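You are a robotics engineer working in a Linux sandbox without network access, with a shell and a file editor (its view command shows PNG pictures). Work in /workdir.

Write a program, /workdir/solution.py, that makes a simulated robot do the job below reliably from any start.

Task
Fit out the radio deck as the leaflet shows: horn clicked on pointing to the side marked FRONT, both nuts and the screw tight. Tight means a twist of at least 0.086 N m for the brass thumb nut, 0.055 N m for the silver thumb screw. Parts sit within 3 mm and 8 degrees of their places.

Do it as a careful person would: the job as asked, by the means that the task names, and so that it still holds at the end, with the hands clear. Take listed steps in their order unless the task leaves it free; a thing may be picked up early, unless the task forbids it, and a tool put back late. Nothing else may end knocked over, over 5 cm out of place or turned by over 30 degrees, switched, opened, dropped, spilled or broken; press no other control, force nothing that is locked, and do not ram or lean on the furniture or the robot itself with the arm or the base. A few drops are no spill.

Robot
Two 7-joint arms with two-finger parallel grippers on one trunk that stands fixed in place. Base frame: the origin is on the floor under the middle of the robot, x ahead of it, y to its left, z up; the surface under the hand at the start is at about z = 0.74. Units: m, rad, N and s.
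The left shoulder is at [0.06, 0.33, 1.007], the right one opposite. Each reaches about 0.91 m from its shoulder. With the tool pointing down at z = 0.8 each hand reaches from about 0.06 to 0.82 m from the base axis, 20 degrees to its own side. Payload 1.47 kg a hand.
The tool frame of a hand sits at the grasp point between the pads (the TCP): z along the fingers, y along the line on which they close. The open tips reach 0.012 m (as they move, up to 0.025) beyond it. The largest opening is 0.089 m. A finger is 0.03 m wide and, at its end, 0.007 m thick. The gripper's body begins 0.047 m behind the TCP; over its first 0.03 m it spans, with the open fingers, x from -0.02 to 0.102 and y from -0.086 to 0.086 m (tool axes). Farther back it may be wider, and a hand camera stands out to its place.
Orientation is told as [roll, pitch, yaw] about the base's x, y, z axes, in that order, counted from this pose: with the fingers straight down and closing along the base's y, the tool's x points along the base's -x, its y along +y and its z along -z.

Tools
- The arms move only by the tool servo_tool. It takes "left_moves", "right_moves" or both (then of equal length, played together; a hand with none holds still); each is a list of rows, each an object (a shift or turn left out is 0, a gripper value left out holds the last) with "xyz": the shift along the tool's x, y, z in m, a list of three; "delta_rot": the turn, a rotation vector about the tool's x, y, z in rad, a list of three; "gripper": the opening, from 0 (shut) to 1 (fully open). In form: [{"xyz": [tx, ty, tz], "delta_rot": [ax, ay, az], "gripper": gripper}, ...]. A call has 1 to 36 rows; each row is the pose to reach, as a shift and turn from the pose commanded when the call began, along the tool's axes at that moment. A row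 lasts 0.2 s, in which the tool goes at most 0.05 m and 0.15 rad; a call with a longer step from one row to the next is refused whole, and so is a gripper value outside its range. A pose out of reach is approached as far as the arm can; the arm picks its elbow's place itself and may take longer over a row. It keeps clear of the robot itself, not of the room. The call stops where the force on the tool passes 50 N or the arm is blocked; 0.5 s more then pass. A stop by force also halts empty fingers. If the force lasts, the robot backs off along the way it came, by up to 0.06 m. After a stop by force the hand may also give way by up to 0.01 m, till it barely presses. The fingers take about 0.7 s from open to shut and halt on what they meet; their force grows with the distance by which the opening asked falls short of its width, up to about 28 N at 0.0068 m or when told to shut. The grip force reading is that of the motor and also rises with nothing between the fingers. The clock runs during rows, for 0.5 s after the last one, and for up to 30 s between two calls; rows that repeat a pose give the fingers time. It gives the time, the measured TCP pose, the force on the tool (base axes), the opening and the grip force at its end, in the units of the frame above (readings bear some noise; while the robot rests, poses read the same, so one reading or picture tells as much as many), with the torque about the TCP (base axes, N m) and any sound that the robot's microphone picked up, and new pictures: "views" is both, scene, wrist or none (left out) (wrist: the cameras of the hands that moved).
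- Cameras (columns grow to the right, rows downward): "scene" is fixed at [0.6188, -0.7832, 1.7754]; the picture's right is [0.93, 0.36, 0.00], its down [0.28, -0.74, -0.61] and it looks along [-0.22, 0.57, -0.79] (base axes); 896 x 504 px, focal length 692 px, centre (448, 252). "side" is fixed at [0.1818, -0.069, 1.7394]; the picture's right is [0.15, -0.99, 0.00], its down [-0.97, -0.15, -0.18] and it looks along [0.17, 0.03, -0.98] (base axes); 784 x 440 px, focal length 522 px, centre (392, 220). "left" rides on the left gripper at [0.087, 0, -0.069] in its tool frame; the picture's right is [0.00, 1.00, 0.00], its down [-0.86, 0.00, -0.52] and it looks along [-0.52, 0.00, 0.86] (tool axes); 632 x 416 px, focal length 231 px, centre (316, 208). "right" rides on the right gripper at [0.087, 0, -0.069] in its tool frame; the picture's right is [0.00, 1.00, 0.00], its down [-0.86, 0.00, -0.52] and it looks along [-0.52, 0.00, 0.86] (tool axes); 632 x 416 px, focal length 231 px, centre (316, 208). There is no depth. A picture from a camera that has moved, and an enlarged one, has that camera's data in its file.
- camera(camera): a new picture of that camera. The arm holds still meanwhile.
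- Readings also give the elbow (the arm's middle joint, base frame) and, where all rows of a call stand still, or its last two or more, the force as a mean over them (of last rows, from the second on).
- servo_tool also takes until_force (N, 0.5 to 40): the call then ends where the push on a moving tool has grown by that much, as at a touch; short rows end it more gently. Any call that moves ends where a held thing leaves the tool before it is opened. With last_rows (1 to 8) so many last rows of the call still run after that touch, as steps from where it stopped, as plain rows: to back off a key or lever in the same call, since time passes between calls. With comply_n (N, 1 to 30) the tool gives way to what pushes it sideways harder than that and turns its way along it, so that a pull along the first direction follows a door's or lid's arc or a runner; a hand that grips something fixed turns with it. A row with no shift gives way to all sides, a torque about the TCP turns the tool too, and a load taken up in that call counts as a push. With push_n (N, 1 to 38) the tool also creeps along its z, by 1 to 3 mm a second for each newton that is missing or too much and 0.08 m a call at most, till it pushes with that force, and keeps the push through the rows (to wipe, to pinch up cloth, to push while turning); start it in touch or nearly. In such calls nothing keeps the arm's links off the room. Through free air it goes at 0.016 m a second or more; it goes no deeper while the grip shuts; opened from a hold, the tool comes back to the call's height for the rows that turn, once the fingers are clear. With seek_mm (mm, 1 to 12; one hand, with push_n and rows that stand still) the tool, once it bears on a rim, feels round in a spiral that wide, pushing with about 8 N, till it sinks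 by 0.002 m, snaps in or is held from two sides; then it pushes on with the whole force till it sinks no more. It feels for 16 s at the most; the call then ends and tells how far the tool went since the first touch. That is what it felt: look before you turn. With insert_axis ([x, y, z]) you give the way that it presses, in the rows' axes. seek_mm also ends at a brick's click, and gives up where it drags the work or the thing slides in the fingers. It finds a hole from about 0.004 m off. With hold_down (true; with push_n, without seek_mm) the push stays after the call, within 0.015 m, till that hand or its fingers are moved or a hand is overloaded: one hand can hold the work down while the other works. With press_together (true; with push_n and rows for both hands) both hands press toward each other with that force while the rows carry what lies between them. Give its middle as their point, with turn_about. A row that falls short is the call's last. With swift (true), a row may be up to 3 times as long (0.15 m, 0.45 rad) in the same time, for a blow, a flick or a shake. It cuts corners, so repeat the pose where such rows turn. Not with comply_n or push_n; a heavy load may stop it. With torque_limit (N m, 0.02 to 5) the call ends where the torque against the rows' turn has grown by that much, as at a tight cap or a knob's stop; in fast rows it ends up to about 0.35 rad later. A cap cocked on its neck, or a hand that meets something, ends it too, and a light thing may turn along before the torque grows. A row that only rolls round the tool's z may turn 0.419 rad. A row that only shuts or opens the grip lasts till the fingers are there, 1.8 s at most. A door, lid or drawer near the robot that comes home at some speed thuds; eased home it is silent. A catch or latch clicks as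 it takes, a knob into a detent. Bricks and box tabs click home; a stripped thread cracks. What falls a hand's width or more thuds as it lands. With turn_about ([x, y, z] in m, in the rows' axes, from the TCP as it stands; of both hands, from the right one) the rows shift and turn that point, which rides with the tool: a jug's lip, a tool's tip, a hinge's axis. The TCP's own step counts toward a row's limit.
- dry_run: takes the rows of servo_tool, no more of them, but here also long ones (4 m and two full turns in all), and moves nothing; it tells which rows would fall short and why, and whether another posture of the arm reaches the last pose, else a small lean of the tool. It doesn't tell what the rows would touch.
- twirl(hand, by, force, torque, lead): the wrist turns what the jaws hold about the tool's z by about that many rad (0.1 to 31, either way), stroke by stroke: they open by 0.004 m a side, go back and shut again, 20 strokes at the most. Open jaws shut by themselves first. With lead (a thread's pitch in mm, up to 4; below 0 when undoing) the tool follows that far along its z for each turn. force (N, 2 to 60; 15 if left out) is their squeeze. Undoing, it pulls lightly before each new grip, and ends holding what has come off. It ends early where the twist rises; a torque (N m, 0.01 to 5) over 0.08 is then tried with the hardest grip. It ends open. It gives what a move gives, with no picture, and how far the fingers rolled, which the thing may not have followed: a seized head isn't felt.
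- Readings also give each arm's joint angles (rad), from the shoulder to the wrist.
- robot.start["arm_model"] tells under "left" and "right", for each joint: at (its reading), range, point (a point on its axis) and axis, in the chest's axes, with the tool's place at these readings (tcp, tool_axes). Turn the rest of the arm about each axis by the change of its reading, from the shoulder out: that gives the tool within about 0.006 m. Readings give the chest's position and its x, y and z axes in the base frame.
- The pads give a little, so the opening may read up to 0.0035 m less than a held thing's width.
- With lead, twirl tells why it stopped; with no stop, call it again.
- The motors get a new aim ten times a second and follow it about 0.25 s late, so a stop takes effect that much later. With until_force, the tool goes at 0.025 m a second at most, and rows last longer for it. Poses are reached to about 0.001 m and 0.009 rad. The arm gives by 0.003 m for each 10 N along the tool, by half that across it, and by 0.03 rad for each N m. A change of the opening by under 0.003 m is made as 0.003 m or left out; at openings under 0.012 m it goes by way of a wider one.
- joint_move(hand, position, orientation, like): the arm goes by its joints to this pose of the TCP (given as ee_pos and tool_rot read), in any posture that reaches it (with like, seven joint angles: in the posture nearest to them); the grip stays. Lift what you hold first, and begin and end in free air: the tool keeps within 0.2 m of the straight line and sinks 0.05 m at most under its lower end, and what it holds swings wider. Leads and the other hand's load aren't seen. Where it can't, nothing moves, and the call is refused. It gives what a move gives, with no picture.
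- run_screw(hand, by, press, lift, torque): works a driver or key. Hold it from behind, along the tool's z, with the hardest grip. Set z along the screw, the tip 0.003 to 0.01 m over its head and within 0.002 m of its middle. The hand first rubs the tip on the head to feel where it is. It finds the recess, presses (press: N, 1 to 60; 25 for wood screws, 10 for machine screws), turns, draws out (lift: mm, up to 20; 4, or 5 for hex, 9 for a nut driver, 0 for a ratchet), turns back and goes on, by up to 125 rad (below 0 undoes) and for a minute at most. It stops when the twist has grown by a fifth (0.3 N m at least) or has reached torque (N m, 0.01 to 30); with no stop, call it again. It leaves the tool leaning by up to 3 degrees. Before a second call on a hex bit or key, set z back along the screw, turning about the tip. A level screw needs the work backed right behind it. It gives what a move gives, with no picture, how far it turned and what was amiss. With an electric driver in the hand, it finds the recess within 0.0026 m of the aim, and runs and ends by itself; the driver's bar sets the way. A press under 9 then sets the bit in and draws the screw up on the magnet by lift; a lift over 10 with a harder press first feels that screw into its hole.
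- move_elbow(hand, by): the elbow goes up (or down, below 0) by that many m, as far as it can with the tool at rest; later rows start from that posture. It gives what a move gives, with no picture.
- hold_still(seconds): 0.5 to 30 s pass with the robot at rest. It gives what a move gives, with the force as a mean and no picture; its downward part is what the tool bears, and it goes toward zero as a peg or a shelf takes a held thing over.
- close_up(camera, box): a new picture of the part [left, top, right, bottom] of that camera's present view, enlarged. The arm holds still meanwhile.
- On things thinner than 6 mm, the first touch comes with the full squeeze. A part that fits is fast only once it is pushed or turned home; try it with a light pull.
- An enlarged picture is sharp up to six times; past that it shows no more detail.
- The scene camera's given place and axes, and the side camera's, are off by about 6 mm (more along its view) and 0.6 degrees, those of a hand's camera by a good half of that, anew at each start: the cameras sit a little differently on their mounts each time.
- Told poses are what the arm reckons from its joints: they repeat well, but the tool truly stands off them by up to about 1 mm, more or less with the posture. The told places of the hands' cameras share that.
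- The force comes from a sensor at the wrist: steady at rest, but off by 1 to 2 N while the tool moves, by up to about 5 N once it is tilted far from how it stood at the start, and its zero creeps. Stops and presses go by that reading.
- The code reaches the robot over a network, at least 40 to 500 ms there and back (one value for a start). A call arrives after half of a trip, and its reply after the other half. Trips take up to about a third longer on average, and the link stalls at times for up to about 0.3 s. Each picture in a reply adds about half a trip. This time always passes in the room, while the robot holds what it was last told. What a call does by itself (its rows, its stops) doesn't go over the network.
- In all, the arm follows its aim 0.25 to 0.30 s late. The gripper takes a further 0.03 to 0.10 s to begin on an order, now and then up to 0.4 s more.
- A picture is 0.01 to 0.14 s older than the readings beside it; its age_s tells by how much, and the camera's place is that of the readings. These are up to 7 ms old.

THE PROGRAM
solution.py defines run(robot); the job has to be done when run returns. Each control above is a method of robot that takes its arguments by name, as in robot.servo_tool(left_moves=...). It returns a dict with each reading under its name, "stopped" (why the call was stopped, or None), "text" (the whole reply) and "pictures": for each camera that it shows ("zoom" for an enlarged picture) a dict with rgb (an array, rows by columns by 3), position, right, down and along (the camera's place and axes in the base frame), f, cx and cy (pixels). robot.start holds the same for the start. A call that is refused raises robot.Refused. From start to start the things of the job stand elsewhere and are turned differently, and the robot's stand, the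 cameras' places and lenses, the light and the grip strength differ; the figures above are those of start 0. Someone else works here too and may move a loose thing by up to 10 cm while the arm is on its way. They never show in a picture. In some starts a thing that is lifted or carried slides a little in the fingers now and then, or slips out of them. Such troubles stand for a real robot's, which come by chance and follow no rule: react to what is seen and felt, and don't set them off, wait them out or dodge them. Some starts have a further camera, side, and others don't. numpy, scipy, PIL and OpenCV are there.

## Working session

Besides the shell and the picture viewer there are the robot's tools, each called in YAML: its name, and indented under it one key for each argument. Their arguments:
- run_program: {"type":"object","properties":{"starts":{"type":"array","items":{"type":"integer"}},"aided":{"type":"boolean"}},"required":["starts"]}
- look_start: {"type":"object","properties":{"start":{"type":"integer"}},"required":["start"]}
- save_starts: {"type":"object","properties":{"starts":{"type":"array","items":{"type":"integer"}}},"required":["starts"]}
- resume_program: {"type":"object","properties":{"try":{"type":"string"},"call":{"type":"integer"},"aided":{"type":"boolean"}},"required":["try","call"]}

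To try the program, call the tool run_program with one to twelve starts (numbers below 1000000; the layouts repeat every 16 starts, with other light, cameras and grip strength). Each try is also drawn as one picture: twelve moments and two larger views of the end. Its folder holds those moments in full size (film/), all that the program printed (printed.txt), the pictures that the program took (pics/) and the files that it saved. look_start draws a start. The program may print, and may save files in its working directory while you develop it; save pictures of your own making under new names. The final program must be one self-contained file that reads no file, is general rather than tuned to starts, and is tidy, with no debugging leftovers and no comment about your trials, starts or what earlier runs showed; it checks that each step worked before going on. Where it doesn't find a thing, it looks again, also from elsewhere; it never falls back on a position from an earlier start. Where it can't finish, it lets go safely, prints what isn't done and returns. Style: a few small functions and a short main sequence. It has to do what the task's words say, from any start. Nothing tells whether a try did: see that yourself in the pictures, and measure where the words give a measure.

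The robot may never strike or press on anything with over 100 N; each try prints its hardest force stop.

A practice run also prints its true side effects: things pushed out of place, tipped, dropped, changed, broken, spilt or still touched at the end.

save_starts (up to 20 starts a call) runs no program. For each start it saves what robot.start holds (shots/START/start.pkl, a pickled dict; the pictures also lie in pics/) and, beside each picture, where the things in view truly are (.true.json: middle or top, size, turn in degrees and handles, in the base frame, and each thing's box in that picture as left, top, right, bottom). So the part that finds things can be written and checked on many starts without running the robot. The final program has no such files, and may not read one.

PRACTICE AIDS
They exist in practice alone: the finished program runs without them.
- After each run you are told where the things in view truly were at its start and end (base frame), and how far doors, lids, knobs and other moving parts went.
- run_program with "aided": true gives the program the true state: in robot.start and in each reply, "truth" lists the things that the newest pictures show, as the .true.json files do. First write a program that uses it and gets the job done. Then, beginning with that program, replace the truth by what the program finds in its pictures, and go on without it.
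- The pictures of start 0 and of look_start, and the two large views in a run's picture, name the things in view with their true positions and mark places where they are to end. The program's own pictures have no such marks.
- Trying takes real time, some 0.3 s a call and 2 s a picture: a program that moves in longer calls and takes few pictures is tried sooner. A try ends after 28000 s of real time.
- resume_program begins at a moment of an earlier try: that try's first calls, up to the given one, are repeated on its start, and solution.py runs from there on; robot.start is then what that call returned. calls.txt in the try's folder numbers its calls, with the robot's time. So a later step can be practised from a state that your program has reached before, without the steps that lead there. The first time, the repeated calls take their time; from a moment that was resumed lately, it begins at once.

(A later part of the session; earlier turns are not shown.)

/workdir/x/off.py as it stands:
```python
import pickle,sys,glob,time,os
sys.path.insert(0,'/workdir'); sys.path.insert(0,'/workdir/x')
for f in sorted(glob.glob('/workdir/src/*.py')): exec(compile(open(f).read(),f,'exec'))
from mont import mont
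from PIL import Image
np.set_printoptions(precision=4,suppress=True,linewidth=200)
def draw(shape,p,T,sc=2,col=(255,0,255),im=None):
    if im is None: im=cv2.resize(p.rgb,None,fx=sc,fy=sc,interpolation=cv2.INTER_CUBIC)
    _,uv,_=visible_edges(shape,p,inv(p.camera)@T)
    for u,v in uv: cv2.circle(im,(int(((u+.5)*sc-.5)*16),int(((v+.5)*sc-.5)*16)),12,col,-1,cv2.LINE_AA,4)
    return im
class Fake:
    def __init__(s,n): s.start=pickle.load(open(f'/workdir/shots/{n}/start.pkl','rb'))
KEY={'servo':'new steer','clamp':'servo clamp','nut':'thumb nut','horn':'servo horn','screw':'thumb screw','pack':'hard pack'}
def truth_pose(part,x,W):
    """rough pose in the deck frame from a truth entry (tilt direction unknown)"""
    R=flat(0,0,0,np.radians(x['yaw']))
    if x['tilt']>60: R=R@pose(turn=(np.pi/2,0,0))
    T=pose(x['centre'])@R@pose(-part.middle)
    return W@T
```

run_program:
  starts: [0,1,2,3,4,5,6,7,8,9,10,11]
  aided: true

```text
start 0: the program ran to its end; ended at 743 s after 436 calls; force stops 0; side effects: none; picture: runs/029_start0/film.png
truly, at the start (base frame, m): new steering servo middle [0.325, -0.147, 0.766], turned -177.0 degrees; blue servo clamp middle [0.505, 0.166, 0.76], turned -90.0 degrees; yellow hard pack middle [0.55, -0.174, 0.762], turned 82.0 degrees; brass thumb nut middle [0.415, 0.22, 0.754], turned -90.0 degrees; brass thumb nut middle [0.414, 0.149, 0.754], turned 91.0 degrees; red servo horn middle [0.511, 0.085, 0.754], turned -90.0 degrees; silver thumb screw middle [0.398, -0.248, 0.756], turned 48.0 degrees; radio deck middle [0.46, -0.05, 0.778], turned -90.0 degrees; green parts board middle [0.46, -0.05, 0.749], turned -90.0 degrees; yellow tool chest middle [0.455, 0.365, 0.764], turned -90.0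 degrees; radio deck leaflet middle [0.697, -0.101, 0.873], turned -90.0 degrees; beige tent roll middle [0.362, 0.37, 0.761], turned -90.0 degrees; white cool box lid middle [0.535, 0.38, 0.757], turned -90.0 degrees; red fire extinguisher middle [0.46, 0.435, 0.774], turned -90.0 degrees; green jerry can middle [0.375, 0.448, 0.774], turned -90.0 degrees
truly, at the end (base frame, m): new steering servo middle [0.477, -0.006, 0.788], turned -118.0 degrees; blue servo clamp middle [0.477, -0.007, 0.797], turned -118.0 degrees; yellow hard pack middle [0.55, -0.174, 0.762], turned 82.0 degrees; brass thumb nut middle [0.46, -0.037, 0.804], turned -165.0 degrees; brass thumb nut middle [0.414, 0.149, 0.754], turned 91.0 degrees; red servo horn middle [0.511, 0.085, 0.754], turned -90.0 degrees; silver thumb screw middle [0.398, -0.248, 0.756], turned 48.0 degrees; red jerry can middle [0.375, 0.5, 0.774], turned -90.0 degrees; green jerry can middle [0.375, 0.448, 0.774], turned -90.0 degrees; white gas bottle middle [0.46, 0.498, 0.772], turned -90.0 degrees; red fire extinguisher middle [0.46, 0.435, 0.774], turned -90.0 degrees; beige tent roll middle [0.362, 0.37, 0.761], turned -90.0 degrees; yellow tool chest middle [0.455, 0.365, 0.764], turned -90.0 degrees; roof rack middle [0.45, 0.671, 0.785], turned -90.0 degrees; blue cool box middle [0.535, 0.48, 0.765], turned -90.0 degrees; beige parts board middle [0.45, 0.67, 0.749], turned -90.0 degrees
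first nut: it does not sit in its seat; first nut: the fingers did not get round it; first nut: it does not sit in its seat; first nut: it slipped in the fingers; first nut: it is nowhere to be seen; first nut: it is nowhere to be seen; Stopped: the first nut could not be fitted. Not done: first nut, second nut, horn, screw,  | done 2 real 1705

start 1: the program ran to its end; ended at 1242 s after 722 calls; force stops 0; side effects: none; picture: runs/029_start1/film.png
truly, at the start (base frame, m): new steering servo middle [0.369, 0.139, 0.762], turned 7.0 degrees; blue servo clamp middle [0.555, 0.116, 0.76], turned -90.0 degrees; yellow hard pack middle [0.542, -0.397, 0.762], turned 30.0 degrees; brass thumb nut middle [0.436, 0.222, 0.744], turned -149.0 degrees; brass thumb nut middle [0.465, 0.115, 0.754], turned -90.0 degrees; red servo horn middle [0.538, 0.038, 0.754], turned 135.0 degrees; silver thumb screw middle [0.46, -0.24, 0.761], turned -90.0 degrees; yellow tool chest middle [0.505, 0.315, 0.764], turned -90.0 degrees; radio deck middle [0.51, -0.1, 0.778], turned -90.0 degrees; beige tent roll middle [0.412, 0.32, 0.761], turned -90.0 degrees; green parts board middle [0.51, -0.1, 0.749], turned -90.0 degrees; white cool box lid middle [0.585, 0.33, 0.757], turned -90.0 degrees; red fire extinguisher middle [0.51, 0.385, 0.774], turned -90.0 degrees; green jerry can middle [0.425, 0.398, 0.774], turned -90.0 degrees; radio deck leaflet middle [0.743, -0.083, 0.873], turned -88.0 degrees; red jerry can middle [0.425, 0.45, 0.774], turned -90.0 degrees
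truly, at the end (base frame, m): new steering servo middle [0.51, -0.051, 0.788], turned -90.0 degrees; blue servo clamp middle [0.51, -0.051, 0.797], turned -90.0 degrees; yellow hard pack middle [0.526, -0.167, 0.792], turned -79.0 degrees; brass thumb nut middle [0.509, -0.016, 0.804], turned -119.0 degrees; brass thumb nut middle [0.51, -0.086, 0.804], turned -125.0 degrees; red servo horn middle [0.499, -0.04, 0.81], turned -92.0 degrees; silver thumb screw middle [0.51, -0.041, 0.817], turned -70.0 degrees; red jerry can middle [0.425, 0.45, 0.774], turned -90.0 degrees; green jerry can middle [0.425, 0.398, 0.774], turned -90.0 degrees; white gas bottle middle [0.51, 0.448, 0.772], turned -90.0 degrees; beige tent roll middle [0.412, 0.32, 0.761], turned -90.0 degrees; roof rack middle [0.5, 0.621, 0.785], turned -90.0 degrees; red fire extinguisher middle [0.51, 0.385, 0.774], turned -90.0 degrees; beige parts board middle [0.5, 0.62, 0.749], turned -90.0 degrees; yellow tool chest middle [0.505, 0.315, 0.764], turned -90.0 degrees; blue cool box middle [0.585, 0.43, 0.765], turned -90.0 degrees
pack: it is not in the fingers as it should be; pack: it is not in the fingers as it should be; pack: it is not in the fingers as it should be; pack: it is not in the fingers as it should be; pack: it is not in the fingers as it should be; pack: it slipped in the fingers; Stopped: the pack could not be fitted. Not done: pack. | done 6 real 2419

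start 2: the program ran to its end; ended at 822 s after 403 calls; force stops 0; side effects: none; picture: runs/029_start2/film.png
truly, at the start (base frame, m): new steering servo middle [0.708, 0.004, 0.772], turned 113.0 degrees; blue servo clamp middle [0.655, 0.166, 0.76], turned -90.0 degrees; yellow hard pack middle [0.476, -0.071, 0.759], turned 23.0 degrees; brass thumb nut middle [0.565, 0.22, 0.754], turned -90.0 degrees; brass thumb nut middle [0.565, 0.165, 0.754], turned -90.0 degrees; red servo horn middle [0.661, 0.085, 0.754], turned -90.0 degrees; silver thumb screw middle [0.581, -0.234, 0.756], turned -23.0 degrees; radio deck middle [0.61, -0.05, 0.778], turned -90.0 degrees; green parts board middle [0.61, -0.05, 0.749], turned -90.0 degrees; beige tent roll middle [0.512, 0.37, 0.761], turned -90.0 degrees
truly, at the end (base frame, m): new steering servo middle [0.609, -0.001, 0.788], turned -90.0 degrees; blue servo clamp middle [0.61, -0.001, 0.797], turned -90.0 degrees; yellow hard pack middle [0.475, -0.071, 0.759], turned 23.0 degrees; brass thumb nut middle [0.61, -0.037, 0.804], turned -124.0 degrees; brass thumb nut middle [0.609, 0.033, 0.804], turned 151.0 degrees; red servo horn middle [0.661, 0.085, 0.754], turned -90.0 degrees; silver thumb screw middle [0.581, -0.235, 0.756], turned -92.0 degrees; red jerry can middle [0.525, 0.5, 0.774], turned -90.0 degrees; green jerry can middle [0.525, 0.448, 0.774], turned -90.0 degrees; beige tent roll middle [0.512, 0.37, 0.761], turned -90.0 degrees; white gas bottle middle [0.61, 0.498, 0.772], turned -90.0 degrees; red fire extinguisher middle [0.61, 0.435, 0.774], turned -90.0 degrees; yellow tool chest middle [0.605, 0.365, 0.764], turned -90.0 degrees; roof rack middle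 [0.6, 0.671, 0.785], turned -90.0 degrees; beige parts board middle [0.6, 0.67, 0.749], turned -90.0 degrees; blue cool box middle [0.685, 0.48, 0.765], turned -90.0 degrees
horn: no hand has a clear way to take it; horn: no hand has a clear way to take it; horn: no hand has a clear way to take it; horn: no hand has a clear way to take it; horn: no hand has a clear way to take it; horn: no hand has a clear way to take it; Stopped: the horn could not be fitted. Not done: horn, screw, pack. | done 4 real 1904

start 3: the program ran to its end; ended at 862 s after 453 calls; force stops 0; side effects: none; picture: runs/029_start3/film.png
truly, at the start (base frame, m): new steering servo middle [0.506, -0.039, 0.772], turned -99.0 degrees; blue servo clamp middle [0.455, 0.166, 0.76], turned -90.0 degrees; yellow hard pack middle [0.271, -0.171, 0.759], turned -179.0 degrees; brass thumb nut middle [0.367, 0.195, 0.754], turned 96.0 degrees; brass thumb nut middle [0.365, 0.165, 0.754], turned -90.0 degrees; red servo horn middle [0.461, 0.085, 0.754], turned -90.0 degrees; silver thumb screw middle [0.352, -0.172, 0.756], turned 151.0 degrees; radio deck leaflet middle [0.635, -0.049, 0.873], turned -89.0 degrees; radio deck middle [0.41, -0.05, 0.778], turned -90.0 degrees; green parts board middle [0.41, -0.05, 0.749], turned -90.0 degrees; yellow tool chest middle [0.405, 0.365, 0.764], turned -90.0 degrees; white cool box lid middle [0.485, 0.38, 0.757], turned -90.0 degrees
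truly, at the end (base frame, m): new steering servo middle [0.403, 0.008, 0.788], turned -81.0 degrees; blue servo clamp middle [0.403, 0.009, 0.797], turned -81.0 degrees; yellow hard pack middle [0.271, -0.171, 0.759], turned -179.0 degrees; brass thumb nut middle [0.408, -0.026, 0.804], turned 73.0 degrees; brass thumb nut middle [0.365, 0.165, 0.754], turned -90.0 degrees; red servo horn middle [0.461, 0.085, 0.754], turned -90.0 degrees; silver thumb screw middle [0.352, -0.172, 0.756], turned 151.0 degrees; red jerry can middle [0.325, 0.5, 0.774], turned -90.0 degrees; green jerry can middle [0.325, 0.448, 0.774], turned -90.0 degrees; white gas bottle middle [0.41, 0.498, 0.772], turned -90.0 degrees; red fire extinguisher middle [0.41, 0.435, 0.774], turned -90.0 degrees; beige tent roll middle [0.312, 0.37, 0.761], turned -90.0 degrees; yellow tool chest middle [0.405, 0.365, 0.764], turned -90.0 degrees; blue cool box middle [0.485, 0.48, 0.765], turned -90.0 degrees; roof rack middle [0.4, 0.671, 0.785], turned -90.0 degrees; white cool box lid middle [0.485, 0.38, 0.757], turned -90.0 degrees
servo: it slipped in the fingers; servo: it slipped in the fingers; first nut: it does not sit in its seat; first nut: the fingers did not get round it; first nut: it slipped in the fingers; first nut: it is nowhere to be seen; first nut: it is nowhere to be seen; first nut: it is nowhere to be seen; Stopped: the first nut could not be fitted. Not done: first nut, second nut, horn, screw,  | done 2 real 1746

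start 4: the program ran to its end; ended at 1160 s after 651 calls; force stops 0; side effects: none; picture: runs/029_start4/film.png
truly, at the start (base frame, m): new steering servo middle [0.797, -0.071, 0.772], turned 39.0 degrees; blue servo clamp middle [0.755, 0.266, 0.76], turned -90.0 degrees; yellow hard pack middle [0.686, -0.217, 0.762], turned 0.0 degrees; brass thumb nut middle [0.665, 0.32, 0.754], turned -90.0 degrees; brass thumb nut middle [0.673, 0.21, 0.754], turned 0.0 degrees; red servo horn middle [0.761, 0.185, 0.754], turned -90.0 degrees; silver thumb screw middle [0.672, -0.121, 0.756], turned 114.0 degrees; red jerry can middle [0.625, 0.6, 0.774], turned -90.0 degrees; green jerry can middle [0.625, 0.548, 0.774], turned -90.0 degrees; beige tent roll middle [0.612, 0.47, 0.761], turned -90.0 degrees; white gas bottle middle [0.71, 0.598, 0.772], turned -90.0 degrees; roof rack middle [0.7, 0.771, 0.785], turned -90.0 degrees; red fire extinguisher middle [0.71, 0.535, 0.774], turned -90.0 degrees; beige parts board middle [0.7, 0.77, 0.749], turned -90.0 degrees; yellow tool chest middle [0.705, 0.465, 0.764], turned -90.0 degrees; blue cool box middle [0.785, 0.58, 0.765], turned -90.0 degrees
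truly, at the end (base frame, m): new steering servo middle [0.71, 0.098, 0.788], turned -90.0 degrees; blue servo clamp middle [0.71, 0.098, 0.797], turned -90.0 degrees; yellow hard pack middle [0.711, 0.008, 0.78], turned -90.0 degrees; brass thumb nut middle [0.709, 0.133, 0.804], turned -119.0 degrees; brass thumb nut middle [0.71, 0.063, 0.804], turned -19.0 degrees; red servo horn middle [0.699, 0.108, 0.81], turned -90.0 degrees; silver thumb screw middle [0.71, 0.108, 0.817], turned 79.0 degrees; beige tent roll middle [0.612, 0.47, 0.761], turned -90.0 degrees; green jerry can middle [0.625, 0.548, 0.774], turned -90.0 degrees; red jerry can middle [0.625, 0.6, 0.774], turned -90.0 degrees
screw: the fingers did not get round it; screw: the fingers did not get round it | done 7 real 2406

start 5: the program ran to its end; ended at 821 s after 439 calls; force stops 0; side effects: none; picture: runs/029_start5/film.png
truly, at the start (base frame, m): new steering servo middle [0.509, 0.248, 0.772], turned 154.0 degrees; blue servo clamp middle [0.505, 0.166, 0.76], turned -90.0 degrees; yellow hard pack middle [0.369, -0.274, 0.762], turned -52.0 degrees; brass thumb nut middle [0.299, 0.243, 0.744], turned 130.0 degrees; brass thumb nut middle [0.415, 0.165, 0.754], turned -90.0 degrees; red servo horn middle [0.498, 0.089, 0.755], turned 133.0 degrees; silver thumb screw middle [0.41, -0.19, 0.761], turned -90.0 degrees; radio deck middle [0.46, -0.05, 0.778], turned -90.0 degrees; yellow tool chest middle [0.455, 0.365, 0.764], turned -90.0 degrees; beige tent roll middle [0.362, 0.37, 0.761], turned -90.0 degrees; green parts board middle [0.46, -0.05, 0.749], turned -90.0 degrees; white cool box lid middle [0.535, 0.38, 0.757], turned -90.0 degrees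; red fire extinguisher middle [0.46, 0.435, 0.774], turned -90.0 degrees; green jerry can middle [0.375, 0.448, 0.774], turned -90.0 degrees; radio deck leaflet middle [0.69, -0.033, 0.873], turned -91.0 degrees; white gas bottle middle [0.46, 0.498, 0.772], turned -90.0 degrees
truly, at the end (base frame, m): new steering servo middle [0.46, 0.01, 0.788], turned -88.0 degrees; blue servo clamp middle [0.46, 0.01, 0.797], turned -88.0 degrees; yellow hard pack middle [0.369, -0.274, 0.762], turned -52.0 degrees; brass thumb nut middle [0.299, 0.243, 0.744], turned 130.0 degrees; brass thumb nut middle [0.46, -0.025, 0.804], turned -136.0 degrees; red servo horn middle [0.497, 0.089, 0.754], turned 129.0 degrees; silver thumb screw middle [0.41, -0.19, 0.761], turned -90.0 degrees; red jerry can middle [0.375, 0.5, 0.774], turned -90.0 degrees; green jerry can middle [0.375, 0.448, 0.774], turned -90.0 degrees; white gas bottle middle [0.46, 0.498, 0.772], turned -90.0 degrees; red fire extinguisher middle [0.46, 0.435, 0.774], turned -90.0 degrees; beige tent roll middle [0.362, 0.37, 0.761], turned -90.0 degrees; yellow tool chest middle [0.455, 0.365, 0.764], turned -90.0 degrees; roof rack middle [0.45, 0.671, 0.785], turned -90.0 degrees; blue cool box middle [0.535, 0.48, 0.765], turned -90.0 degrees; beige parts board middle [0.45, 0.67, 0.749], turned -90.0 degrees
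first nut: it does not sit in its seat; first nut: it slipped in the fingers; first nut: it is nowhere to be seen; first nut: it is nowhere to be seen; first nut: it is nowhere to be seen; first nut: it is nowhere to be seen; Stopped: the first nut could not be fitted. Not done: first nut, second nut, horn, screw,  | done 2 real 1673

start 6: the program ran to its end; ended at 721 s after 417 calls; force stops 0; side effects: none; picture: runs/029_start6/film.png
truly, at the start (base frame, m): new steering servo middle [0.306, -0.201, 0.772], turned -167.0 degrees; blue servo clamp middle [0.455, 0.166, 0.76], turned -90.0 degrees; yellow hard pack middle [0.266, -0.045, 0.758], turned -112.0 degrees; brass thumb nut middle [0.258, 0.239, 0.744], turned 131.0 degrees; brass thumb nut middle [0.365, 0.165, 0.754], turned -90.0 degrees; red servo horn middle [0.442, 0.084, 0.754], turned 66.0 degrees; silver thumb screw middle [0.349, -0.259, 0.756], turned -91.0 degrees; radio deck middle [0.41, -0.05, 0.778], turned -90.0 degrees; green parts board middle [0.41, -0.05, 0.749], turned -90.0 degrees; radio deck leaflet middle [0.645, -0.14, 0.873], turned -92.0 degrees; yellow tool chest middle [0.405, 0.365, 0.764], turned -90.0 degrees; white cool box lid middle [0.485, 0.38, 0.757], turned -90.0 degrees; beige tent roll middle [0.312, 0.37, 0.761], turned -90.0 degrees; red fire extinguisher middle [0.41, 0.435, 0.774], turned -90.0 degrees
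truly, at the end (base frame, m): new steering servo middle [0.398, 0.006, 0.788], turned -77.0 degrees; blue servo clamp middle [0.399, 0.006, 0.797], turned -77.0 degrees; yellow hard pack middle [0.266, -0.045, 0.758], turned -111.0 degrees; brass thumb nut middle [0.406, -0.028, 0.804], turned -105.0 degrees; red servo horn middle [0.442, 0.084, 0.754], turned 66.0 degrees; silver thumb screw middle [0.349, -0.259, 0.756], turned -91.0 degrees; red jerry can middle [0.325, 0.5, 0.774], turned -90.0 degrees; green jerry can middle [0.325, 0.448, 0.774], turned -90.0 degrees; white gas bottle middle [0.41, 0.498, 0.772], turned -90.0 degrees; red fire extinguisher middle [0.41, 0.435, 0.774], turned -90.0 degrees; beige tent roll middle [0.312, 0.37, 0.761], turned -90.0 degrees; yellow tool chest middle [0.405, 0.365, 0.764], turned -90.0 degrees; blue cool box middle [0.485, 0.48, 0.765], turned -90.0 degrees; roof rack middle [0.4, 0.671, 0.785], turned -90.0 degrees; white cool box lid middle [0.485, 0.38, 0.757], turned -90.0 degrees; beige parts board middle [0.4, 0.67, 0.749], turned -90.0 degrees
first nut: it does not sit in its seat; first nut: the fingers did not get round it; first nut: it slipped in the fingers; first nut: it is nowhere to be seen; first nut: it is nowhere to be seen; first nut: it is nowhere to be seen; Stopped: the first nut could not be fitted. Not done: first nut, second nut, horn, screw,  | done 2 real 1572

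start 7: the program ran to its end; ended at 729 s after 414 calls; force stops 0; side effects: none; picture: runs/029_start7/film.png
truly, at the start (base frame, m): new steering servo middle [0.251, -0.126, 0.762], turned 131.0 degrees; blue servo clamp middle [0.455, 0.116, 0.76], turned -90.0 degrees; yellow hard pack middle [0.393, -0.395, 0.762], turned 150.0 degrees; brass thumb nut middle [0.365, 0.17, 0.754], turned -90.0 degrees; brass thumb nut middle [0.365, 0.115, 0.754], turned -90.0 degrees; red servo horn middle [0.461, 0.035, 0.754], turned -90.0 degrees; silver thumb screw middle [0.345, -0.245, 0.756], turned -169.0 degrees; radio deck leaflet middle [0.639, -0.102, 0.873], turned -90.0 degrees; radio deck middle [0.41, -0.1, 0.778], turned -90.0 degrees; green parts board middle [0.41, -0.1, 0.749], turned -90.0 degrees
truly, at the end (base frame, m): new steering servo middle [0.412, -0.05, 0.788], turned -92.0 degrees; blue servo clamp middle [0.412, -0.05, 0.797], turned -92.0 degrees; yellow hard pack middle [0.393, -0.395, 0.762], turned 150.0 degrees; brass thumb nut middle [0.41, -0.085, 0.804], turned -133.0 degrees; brass thumb nut middle [0.365, 0.115, 0.754], turned -90.0 degrees; red servo horn middle [0.461, 0.035, 0.754], turned -90.0 degrees; silver thumb screw middle [0.345, -0.246, 0.756], turned -80.0 degrees; red jerry can middle [0.325, 0.45, 0.774], turned -90.0 degrees; green jerry can middle [0.325, 0.398, 0.774], turned -90.0 degrees; white gas bottle middle [0.41, 0.448, 0.772], turned -90.0 degrees; red fire extinguisher middle [0.41, 0.385, 0.774], turned -90.0 degrees; roof rack middle [0.4, 0.621, 0.785], turned -90.0 degrees; beige parts board middle [0.4, 0.62, 0.749], turned -90.0 degrees; blue cool box middle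 [0.485, 0.43, 0.765], turned -90.0 degrees; beige tent roll middle [0.312, 0.32, 0.761], turned -90.0 degrees; yellow tool chest middle [0.405, 0.315, 0.764], turned -90.0 degrees
first nut: it does not sit in its seat; first nut: the fingers did not get round it; first nut: it slipped in the fingers; first nut: it is nowhere to be seen; first nut: it is nowhere to be seen; first nut: it is nowhere to be seen; Stopped: the first nut could not be fitted. Not done: first nut, second nut, horn, screw,  | done 2 real 1627

start 8: the program ran to its end; ended at 782 s after 471 calls; force stops 0; side effects: none; picture: runs/029_start8/film.png
truly, at the start (base frame, m): new steering servo middle [0.318, 0.041, 0.772], turned 149.0 degrees; blue servo clamp middle [0.455, 0.166, 0.76], turned -90.0 degrees; yellow hard pack middle [0.27, -0.204, 0.758], turned -122.0 degrees; brass thumb nut middle [0.371, 0.247, 0.754], turned -56.0 degrees; brass thumb nut middle [0.365, 0.165, 0.754], turned -90.0 degrees; red servo horn middle [0.461, 0.085, 0.754], turned -90.0 degrees; silver thumb screw middle [0.349, -0.097, 0.756], turned -66.0 degrees; radio deck middle [0.41, -0.05, 0.778], turned -90.0 degrees; green parts board middle [0.41, -0.05, 0.749], turned -90.0 degrees; radio deck leaflet middle [0.647, -0.043, 0.873], turned -89.0 degrees; yellow tool chest middle [0.405, 0.365, 0.764], turned -90.0 degrees; beige tent roll middle [0.312, 0.37, 0.761], turned -90.0 degrees; white cool box lid middle [0.485, 0.38, 0.757], turned -90.0 degrees; red fire extinguisher middle [0.41, 0.435, 0.774], turned -90.0 degrees; green jerry can middle [0.325, 0.448, 0.774], turned -90.0 degrees
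truly, at the end (base frame, m): new steering servo middle [0.429, -0.008, 0.791], turned -127.0 degrees; blue servo clamp middle [0.43, -0.008, 0.799], turned -127.0 degrees; yellow hard pack middle [0.269, -0.204, 0.758], turned -122.0 degrees; brass thumb nut middle [0.371, 0.247, 0.754], turned -56.0 degrees; brass thumb nut middle [0.408, -0.036, 0.808], turned 149.0 degrees; red servo horn middle [0.461, 0.085, 0.754], turned -90.0 degrees; silver thumb screw middle [0.345, -0.1, 0.756], turned -151.0 degrees; red jerry can middle [0.325, 0.5, 0.774], turned -90.0 degrees; green jerry can middle [0.325, 0.448, 0.774], turned -90.0 degrees; white gas bottle middle [0.41, 0.498, 0.772], turned -90.0 degrees; red fire extinguisher middle [0.41, 0.435, 0.774], turned -90.0 degrees; beige tent roll middle [0.312, 0.37, 0.761], turned -90.0 degrees; yellow tool chest middle [0.405, 0.365, 0.764], turned -90.0 degrees; blue cool box middle [0.485, 0.48, 0.765], turned -90.0 degrees; roof rack middle [0.4, 0.671, 0.785], turned -90.0 degrees; white cool box lid middle [0.485, 0.38, 0.757], turned -90.0 degrees
first nut: it does not sit in its seat; first nut: it slipped in the fingers; first nut: it is nowhere to be seen; first nut: it is nowhere to be seen; first nut: it is nowhere to be seen; first nut: it is nowhere to be seen; Stopped: the first nut could not be fitted. Not done: first nut, second nut, horn, screw,  | done 2 real 1812

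start 9: the program ran to its end; ended at 725 s after 396 calls; force stops 0; side effects: none; picture: runs/029_start9/film.png
truly, at the start (base frame, m): new steering servo middle [0.604, 0.06, 0.772], turned 170.0 degrees; blue servo clamp middle [0.755, 0.266, 0.76], turned -90.0 degrees; yellow hard pack middle [0.74, -0.201, 0.762], turned 136.0 degrees; brass thumb nut middle [0.665, 0.32, 0.754], turned -90.0 degrees; brass thumb nut middle [0.646, 0.244, 0.754], turned 170.0 degrees; red servo horn middle [0.761, 0.185, 0.754], turned -90.0 degrees; silver thumb screw middle [0.66, -0.09, 0.761], turned -90.0 degrees; red jerry can middle [0.625, 0.6, 0.774], turned -90.0 degrees; green jerry can middle [0.625, 0.548, 0.774], turned -90.0 degrees; beige tent roll middle [0.612, 0.47, 0.761], turned -90.0 degrees; radio deck middle [0.71, 0.05, 0.778], turned -90.0 degrees
truly, at the end (base frame, m): new steering servo middle [0.709, 0.099, 0.788], turned -89.0 degrees; blue servo clamp middle [0.709, 0.099, 0.797], turned -90.0 degrees; yellow hard pack middle [0.74, -0.201, 0.762], turned 136.0 degrees; brass thumb nut middle [0.708, 0.134, 0.804], turned -122.0 degrees; brass thumb nut middle [0.709, 0.064, 0.804], turned 141.0 degrees; red servo horn middle [0.761, 0.185, 0.754], turned -90.0 degrees; silver thumb screw middle [0.66, -0.09, 0.761], turned -90.0 degrees; beige tent roll middle [0.612, 0.47, 0.761], turned -90.0 degrees; green jerry can middle [0.625, 0.548, 0.774], turned -90.0 degrees; red jerry can middle [0.625, 0.6, 0.774], turned -90.0 degrees
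horn: no hand has a clear way to take it; horn: no hand has a clear way to take it; horn: no hand has a clear way to take it; horn: no hand has a clear way to take it; horn: no hand has a clear way to take it; horn: no hand has a clear way to take it; Stopped: the horn could not be fitted. Not done: horn, screw, pack. | done 4 real 1769

start 10: the program ran to its end; ended at 826 s after 457 calls; force stops 10, the hardest at 66 N; side effects: none; picture: runs/029_start10/film.png
truly, at the start (base frame, m): new steering servo middle [0.355, 0.208, 0.762], turned -77.0 degrees; blue servo clamp middle [0.555, 0.166, 0.76], turned -90.0 degrees; yellow hard pack middle [0.575, -0.353, 0.762], turned 158.0 degrees; brass thumb nut middle [0.476, 0.203, 0.754], turned -147.0 degrees; brass thumb nut middle [0.463, 0.123, 0.754], turned 114.0 degrees; red servo horn middle [0.541, 0.089, 0.754], turned -18.0 degrees; silver thumb screw middle [0.477, -0.175, 0.756], turned -17.0 degrees; radio deck middle [0.51, -0.05, 0.778], turned -90.0 degrees; green parts board middle [0.51, -0.05, 0.749], turned -90.0 degrees; beige tent roll middle [0.412, 0.37, 0.761], turned -90.0 degrees; yellow tool chest middle [0.505, 0.365, 0.764], turned -90.0 degrees; white cool box lid middle [0.585, 0.38, 0.757], turned -90.0 degrees; red fire extinguisher middle [0.51, 0.435, 0.774], turned -90.0 degrees; radio deck leaflet middle [0.745, -0.1, 0.873], turned -90.0 degrees; green jerry can middle [0.425, 0.448, 0.774], turned -90.0 degrees; red jerry can middle [0.425, 0.5, 0.774], turned -90.0 degrees
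truly, at the end (base frame, m): new steering servo middle [0.473, 0.259, 0.787], turned -87.0 degrees; blue servo clamp middle [0.473, 0.26, 0.796], turned -87.0 degrees; yellow hard pack middle [0.575, -0.358, 0.761], turned 159.0 degrees; brass thumb nut middle [0.473, 0.225, 0.804], turned 164.0 degrees; brass thumb nut middle [0.47, 0.295, 0.802], turned 22.0 degrees; red servo horn middle [0.525, 0.131, 0.753], turned -108.0 degrees; silver thumb screw middle [0.474, -0.187, 0.756], turned -13.0 degrees; radio deck middle [0.475, 0.211, 0.779], turned -87.0 degrees; beige tent roll middle [0.412, 0.37, 0.761], turned -90.0 degrees; yellow tool chest middle [0.505, 0.365, 0.764], turned -90.0 degrees; red fire extinguisher middle [0.51, 0.435, 0.774], turned -90.0 degrees; green jerry can middle [0.425, 0.448, 0.774], turned -90.0 degrees; white cool box lid middle [0.585, 0.38, 0.757], turned -90.0 degrees; red jerry can middle [0.425, 0.5, 0.774], turned -90.0 degrees; white gas bottle middle [0.51, 0.498, 0.772], turned -90.0 degrees; blue cool box middle [0.585, 0.48, 0.765], turned -90.0 degrees
second nut: it does not sit in its seat; second nut: the left arm was stopped: stopped in row 20 (left hand): the force on the tool; second nut: the left arm was stopped: stopped in row 3 (left hand): the force on the tool ; second nut: the left arm was stopped: stopped in row 3 (left hand): the force on the tool ; second nut: the left arm was stopped: stopped in row 3 (left hand): the force on the tool ; second nut: the left arm was stopped: stopped in row 3 (left hand): the force on the tool ; Stopped: the second nut could not be fitted. Not done: second nut, horn, screw, pack. | done 3 real 2002

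start 11: the program ran to its end; ended at 1167 s after 524 calls; force stops 0; side effects: none; picture: runs/029_start11/film.png
truly, at the start (base frame, m): new steering servo middle [0.336, -0.257, 0.768], turned -155.0 degrees; blue servo clamp middle [0.505, 0.116, 0.76], turned -90.0 degrees; yellow hard pack middle [0.425, -0.39, 0.762], turned -6.0 degrees; brass thumb nut middle [0.413, 0.179, 0.754], turned 14.0 degrees; brass thumb nut middle [0.433, 0.118, 0.754], turned -18.0 degrees; red servo horn middle [0.508, 0.052, 0.754], turned -81.0 degrees; silver thumb screw middle [0.42, -0.265, 0.756], turned -126.0 degrees; radio deck leaflet middle [0.686, -0.094, 0.873], turned -90.0 degrees; radio deck middle [0.46, -0.1, 0.778], turned -90.0 degrees; green parts board middle [0.46, -0.1, 0.749], turned -90.0 degrees; yellow tool chest middle [0.455, 0.315, 0.764], turned -90.0 degrees; white cool box lid middle [0.535, 0.33, 0.757], turned -90.0 degrees
truly, at the end (base frame, m): new steering servo middle [0.458, -0.051, 0.788], turned -89.0 degrees; blue servo clamp middle [0.459, -0.052, 0.797], turned -90.0 degrees; yellow hard pack middle [0.425, -0.389, 0.762], turned -6.0 degrees; brass thumb nut middle [0.459, -0.086, 0.804], turned -32.0 degrees; brass thumb nut middle [0.459, -0.016, 0.804], turned -33.0 degrees; red servo horn middle [0.449, 0.031, 0.754], turned -62.0 degrees; silver thumb screw middle [0.421, -0.265, 0.756], turned -126.0 degrees; red jerry can middle [0.375, 0.45, 0.774], turned -90.0 degrees; green jerry can middle [0.375, 0.398, 0.774], turned -90.0 degrees; white gas bottle middle [0.46, 0.448, 0.772], turned -90.0 degrees; roof rack middle [0.45, 0.621, 0.785], turned -90.0 degrees; red fire extinguisher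 middle [0.46, 0.385, 0.774], turned -90.0 degrees; beige tent roll middle [0.362, 0.32, 0.761], turned -90.0 degrees; beige parts board middle [0.45, 0.62, 0.749], turned -90.0 degrees; blue cool box middle [0.535, 0.43, 0.765], turned -90.0 degrees; yellow tool chest middle [0.455, 0.315, 0.764], turned -90.0 degrees
servo: it is nowhere to be seen; servo: it is nowhere to be seen; horn: no hand has a clear way to take it; horn: no hand has a clear way to take it; horn: no hand has a clear way to take it; horn: no hand has a clear way to take it; horn: no hand has a clear way to take it; horn: no hand has a clear way to take it; Stopped: the horn could not be fitted. Not done: horn, screw, pack. | done 4 real 2140
```

```bash
cd /workdir; sort -k2 -n /tmp/mem.log | tail -2; for s in 0 7 5; do echo == $s; sed -n '/SNAP to_first/,/does not sit/p' runs/029_start$s/full.txt | grep -v "servo_tool stopped=stopped in row.*torque grew" | cut -c1-215; done
```

```text
20:31:54 2351 14.39
20:29:54 2397 18.22
== 0
SNAP to_first call 164
take right lean0 spot[0. 5.] [174] first nut est [-270.54  -45.09   -0.06] r[ 0.   0.  62.9] | true-est [-0.6  0.5 -0.9] yaw 0 tilt 0 #63
    until_force [176] t 310.4 tool [-270.1  -44.8   24.8] F [0.2 0.1 0.3] T [-0.01  0.04 -0.01] w 0.0245 
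    until_force [191] t 324.1 part [-13.4   0.7  54.9] F [0.4 0.5 0.1] T [ 0.01  0.06 -0.01] w 0.0147 stopped in row 3 (right hand): touch
    push_n,comply_n [192] t 326.7 part [-13.3   0.8  54.8] F [-0.6 -0.6  5.1] T [-0.01  0.05  0.  ] w 0.0147 
measure True [198] first nut est [-12.83   0.19  53.78] r[ 0.   0.2 29.8] | true-est [-0.9  0.8 -0.5] yaw -33 tilt 0 #73
    until_force [203] t 337.0 tool [-12.1   0.3  79. ] F [0.2 0.2 0. ] T [-0.02  0.05 -0.02] w 0.0187 
    torque_limit [233] t 451.2 tool [-12.5   0.1  78.6] F [-0.1 -0.3  0.8] T [ 0.01  0.1  -0.03] w 0.0147 stopped in row 6 (right hand): the torque grew by the amount asked
    torque_limit [235] t 454.6 tool [-12.5   0.2  78.6] F [ 0.4  0.4 -0.3] T [-0.04  0.05 -0.05] w 0.0147 stopped in row 4 (right hand): the torque grew by the amount asked
    torque_limit [237] t 457.5 tool [-12.4   0.2  78.8] F [ 0.3 -0.4  0.4] T [ 0.04  0.09 -0.1 ] w 0.0145 stopped in row 4 (right hand): the torque grew by the amount asked
    torque_limit [239] t 460.5 tool [-12.7   0.2  78.9] F [ 0.3  0.3 -0.3] T [-0.03  0.09 -0.09] w 0.0145 stopped in row 4 (right hand): the torque grew by the amount asked
    twirl [241] t 474.6 tool [-12.9   0.3  78.6] F [ 0.2  0.2 -0.1] T [-0.01  0.04 -0.03] w 0.0235 fingers rolled: 0.244 | strokes: 2 | stopped: the twist at the wrist rose to the torque asked for
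measure False [245] first nut est [-13.    0.   49.2] r[ 0.   0.  29.8] | true-est [-0.7  0.7  0.1] yaw -48 tilt 0 #76
measure False [247] first nut est [-13.    0.   52.9] r[ 0.   0.  29.8] | true-est [-0.8  0.8 -3.6] yaw -48 tilt 0 #78
first nut: it does not sit in its seat
== 7
SNAP to_first call 173
take right lean0 spot[0. 5.] [182] first nut est [-269.95  -44.61   -0.06] r[ 0.  -0.  54.3] | true-est [-0.2 -0.2 -1.7] yaw -0 tilt 0 #67
    until_force [184] t 312.2 tool [-270.2  -45.6   25.6] F [-0.2  0.1 -0.1] T [ 0.   -0.03  0.01] w 0.0248 
    until_force [202] t 327.5 part [-12.9   0.4  53.7] F [-0.2  0.1  0.3] T [0.01 0.   0.  ] w 0.0149 stopped in row 3 (right hand): touch
measure True [207] first nut est [-12.92   0.25  53.72] r[ 0.1  0.  30.1] | true-est [-0.1  0.  -1. ] yaw -23 tilt 0 #79
    until_force [212] t 337.1 tool [-13.3   0.6  78.9] F [-0.5  0.1  1.4] T [ 0.02 -0.06  0.01] w 0.02 
    torque_limit [214] t 341.0 tool [-12.5   0.3  79.1] F [-0.8 -2.2  0.6] T [-0.07 -0.03 -0.01] w 0.0149 stopped in row 5 (right hand): the torque grew by the amount asked
    torque_limit [244] t 454.7 tool [-13.2   0.7  79.2] F [-0.4  0.1  0. ] T [-0.01 -0.07 -0.03] w 0.0149 stopped in row 8 (right hand): the torque grew by the amount asked
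    torque_limit [246] t 458.4 tool [-13.1   0.4  79.3] F [-0.7  0.  -0.1] T [-0.02  0.   -0.06] w 0.0143 stopped in row 3 (right hand): the torque grew by the amount asked
    torque_limit [248] t 461.1 tool [-13.2   0.4  79.4] F [0.  0.2 0.1] T [-0.02 -0.02 -0.05] w 0.0143 stopped in row 4 (right hand): the torque grew by the amount asked
    torque_limit [250] t 463.8 tool [-13.2   0.4  79.4] F [-0.1  0.4  0.1] T [ 0.   -0.05 -0.08] w 0.0143 stopped in row 4 (right hand): the torque grew by the amount asked
    torque_limit [252] t 466.4 tool [-13.3   0.4  79.4] F [-0.3  0.3 -0.1] T [ 0.02 -0.06 -0.08] w 0.0143 stopped in row 4 (right hand): the torque grew by the amount asked
    twirl [254] t 480.4 tool [-13.1   0.7  79.3] F [-0.3  0.  -0.1] T [ 0.01 -0.03  0.01] w 0.0227 fingers rolled: 0.157 | strokes: 2 | stopped: the twist at the wrist rose to the torque asked for
measure False [258] first nut est [-13.    0.   49.2] r[ 0.   0.  30.1] | true-est [-0.1  0.1 -0.6] yaw -41 tilt 0 #82
measure False [260] first nut est [-13.    0.   52.9] r[ 0.   0.  30.1] | true-est [-0.2  0.3 -4.2] yaw -41 tilt 0 #84
first nut: it does not sit in its seat
== 5
SNAP to_first call 174
take right lean0 spot[0. 5.] [183] first nut est [-214.98  -44.89   -0.06] r[ 0. -0. 60.] | true-est [ 0.   0.2 -0.5] yaw -0 tilt 0 #67
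    until_force [185] t 340.6 tool [-215.1  -44.8   24.8] F [0.2 0.3 0. ] T [-0.06  0.04  0.  ] w 0.0248 
    until_force [206] t 360.3 part [-13.2   0.4  54. ] F [0.8 0.3 0.2] T [-0.04  0.06  0.  ] w 0.0148 stopped in row 4 (right hand): touch
measure True [211] first nut est [-12.78   0.2   53.67] r[ 0.1  0.2 30. ] | true-est [0.1 0.2 0. ] yaw -30 tilt 0 #81
    until_force [216] t 371.2 tool [-13.    0.4  79.1] F [ 0.2  0.3 -0.1] T [-0.06  0.03  0.  ] w 0.0188 
    torque_limit [246] t 487.9 tool [-13.1   0.5  79.1] F [0.1 0.2 0.2] T [-0.06  0.03 -0.07] w 0.0144 stopped in row 9 (right hand): the torque grew by the amount asked
    torque_limit [248] t 492.1 tool [-13.2   0.2  78.8] F [-0.8  0.1  0.3] T [-0.06  0.05 -0.07] w 0.0144 stopped in row 4 (right hand): the torque grew by the amount asked
    torque_limit [250] t 495.3 tool [-13.    0.2  79. ] F [-0.5 -0.9  0.7] T [-0.05  0.08 -0.06] w 0.0144 stopped in row 4 (right hand): the torque grew by the amount asked
    torque_limit [252] t 498.7 tool [-13.1   0.2  79.1] F [0.  0.2 0.2] T [-0.06  0.1  -0.06] w 0.0144 stopped in row 3 (right hand): the torque grew by the amount asked
    torque_limit [254] t 502.1 tool [-13.1   0.3  79.1] F [-0.2  0.1  0.4] T [-0.03  0.06 -0.07] w 0.0144 stopped in row 3 (right hand): the torque grew by the amount asked
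    twirl [256] t 516.8 tool [-12.6   0.1  78.8] F [0.3 0.2 0. ] T [-0.06  0.05  0.  ] w 0.0236 fingers rolled: 0.314 | strokes: 2 | stopped: the twist at the wrist rose to the torque asked for
measure False [260] first nut est [-13.    0.   49.2] r[ 0.  0. 30.] | true-est [0.4 0.8 0.6] yaw -48 tilt 0 #84
measure False [262] first nut est [-13.    0.   52.9] r[ 0.  0. 30.] | true-est [ 0.4  0.7 -3.2] yaw -48 tilt 0 #86
first nut: it does not sit in its seat
```

```bash
cd /workdir; python x/m.py 029_start0:73:75:76,029_start7:79:81:82,029_start5:81:83:84 x 3 600 && echo ok
```

```text
ok
```

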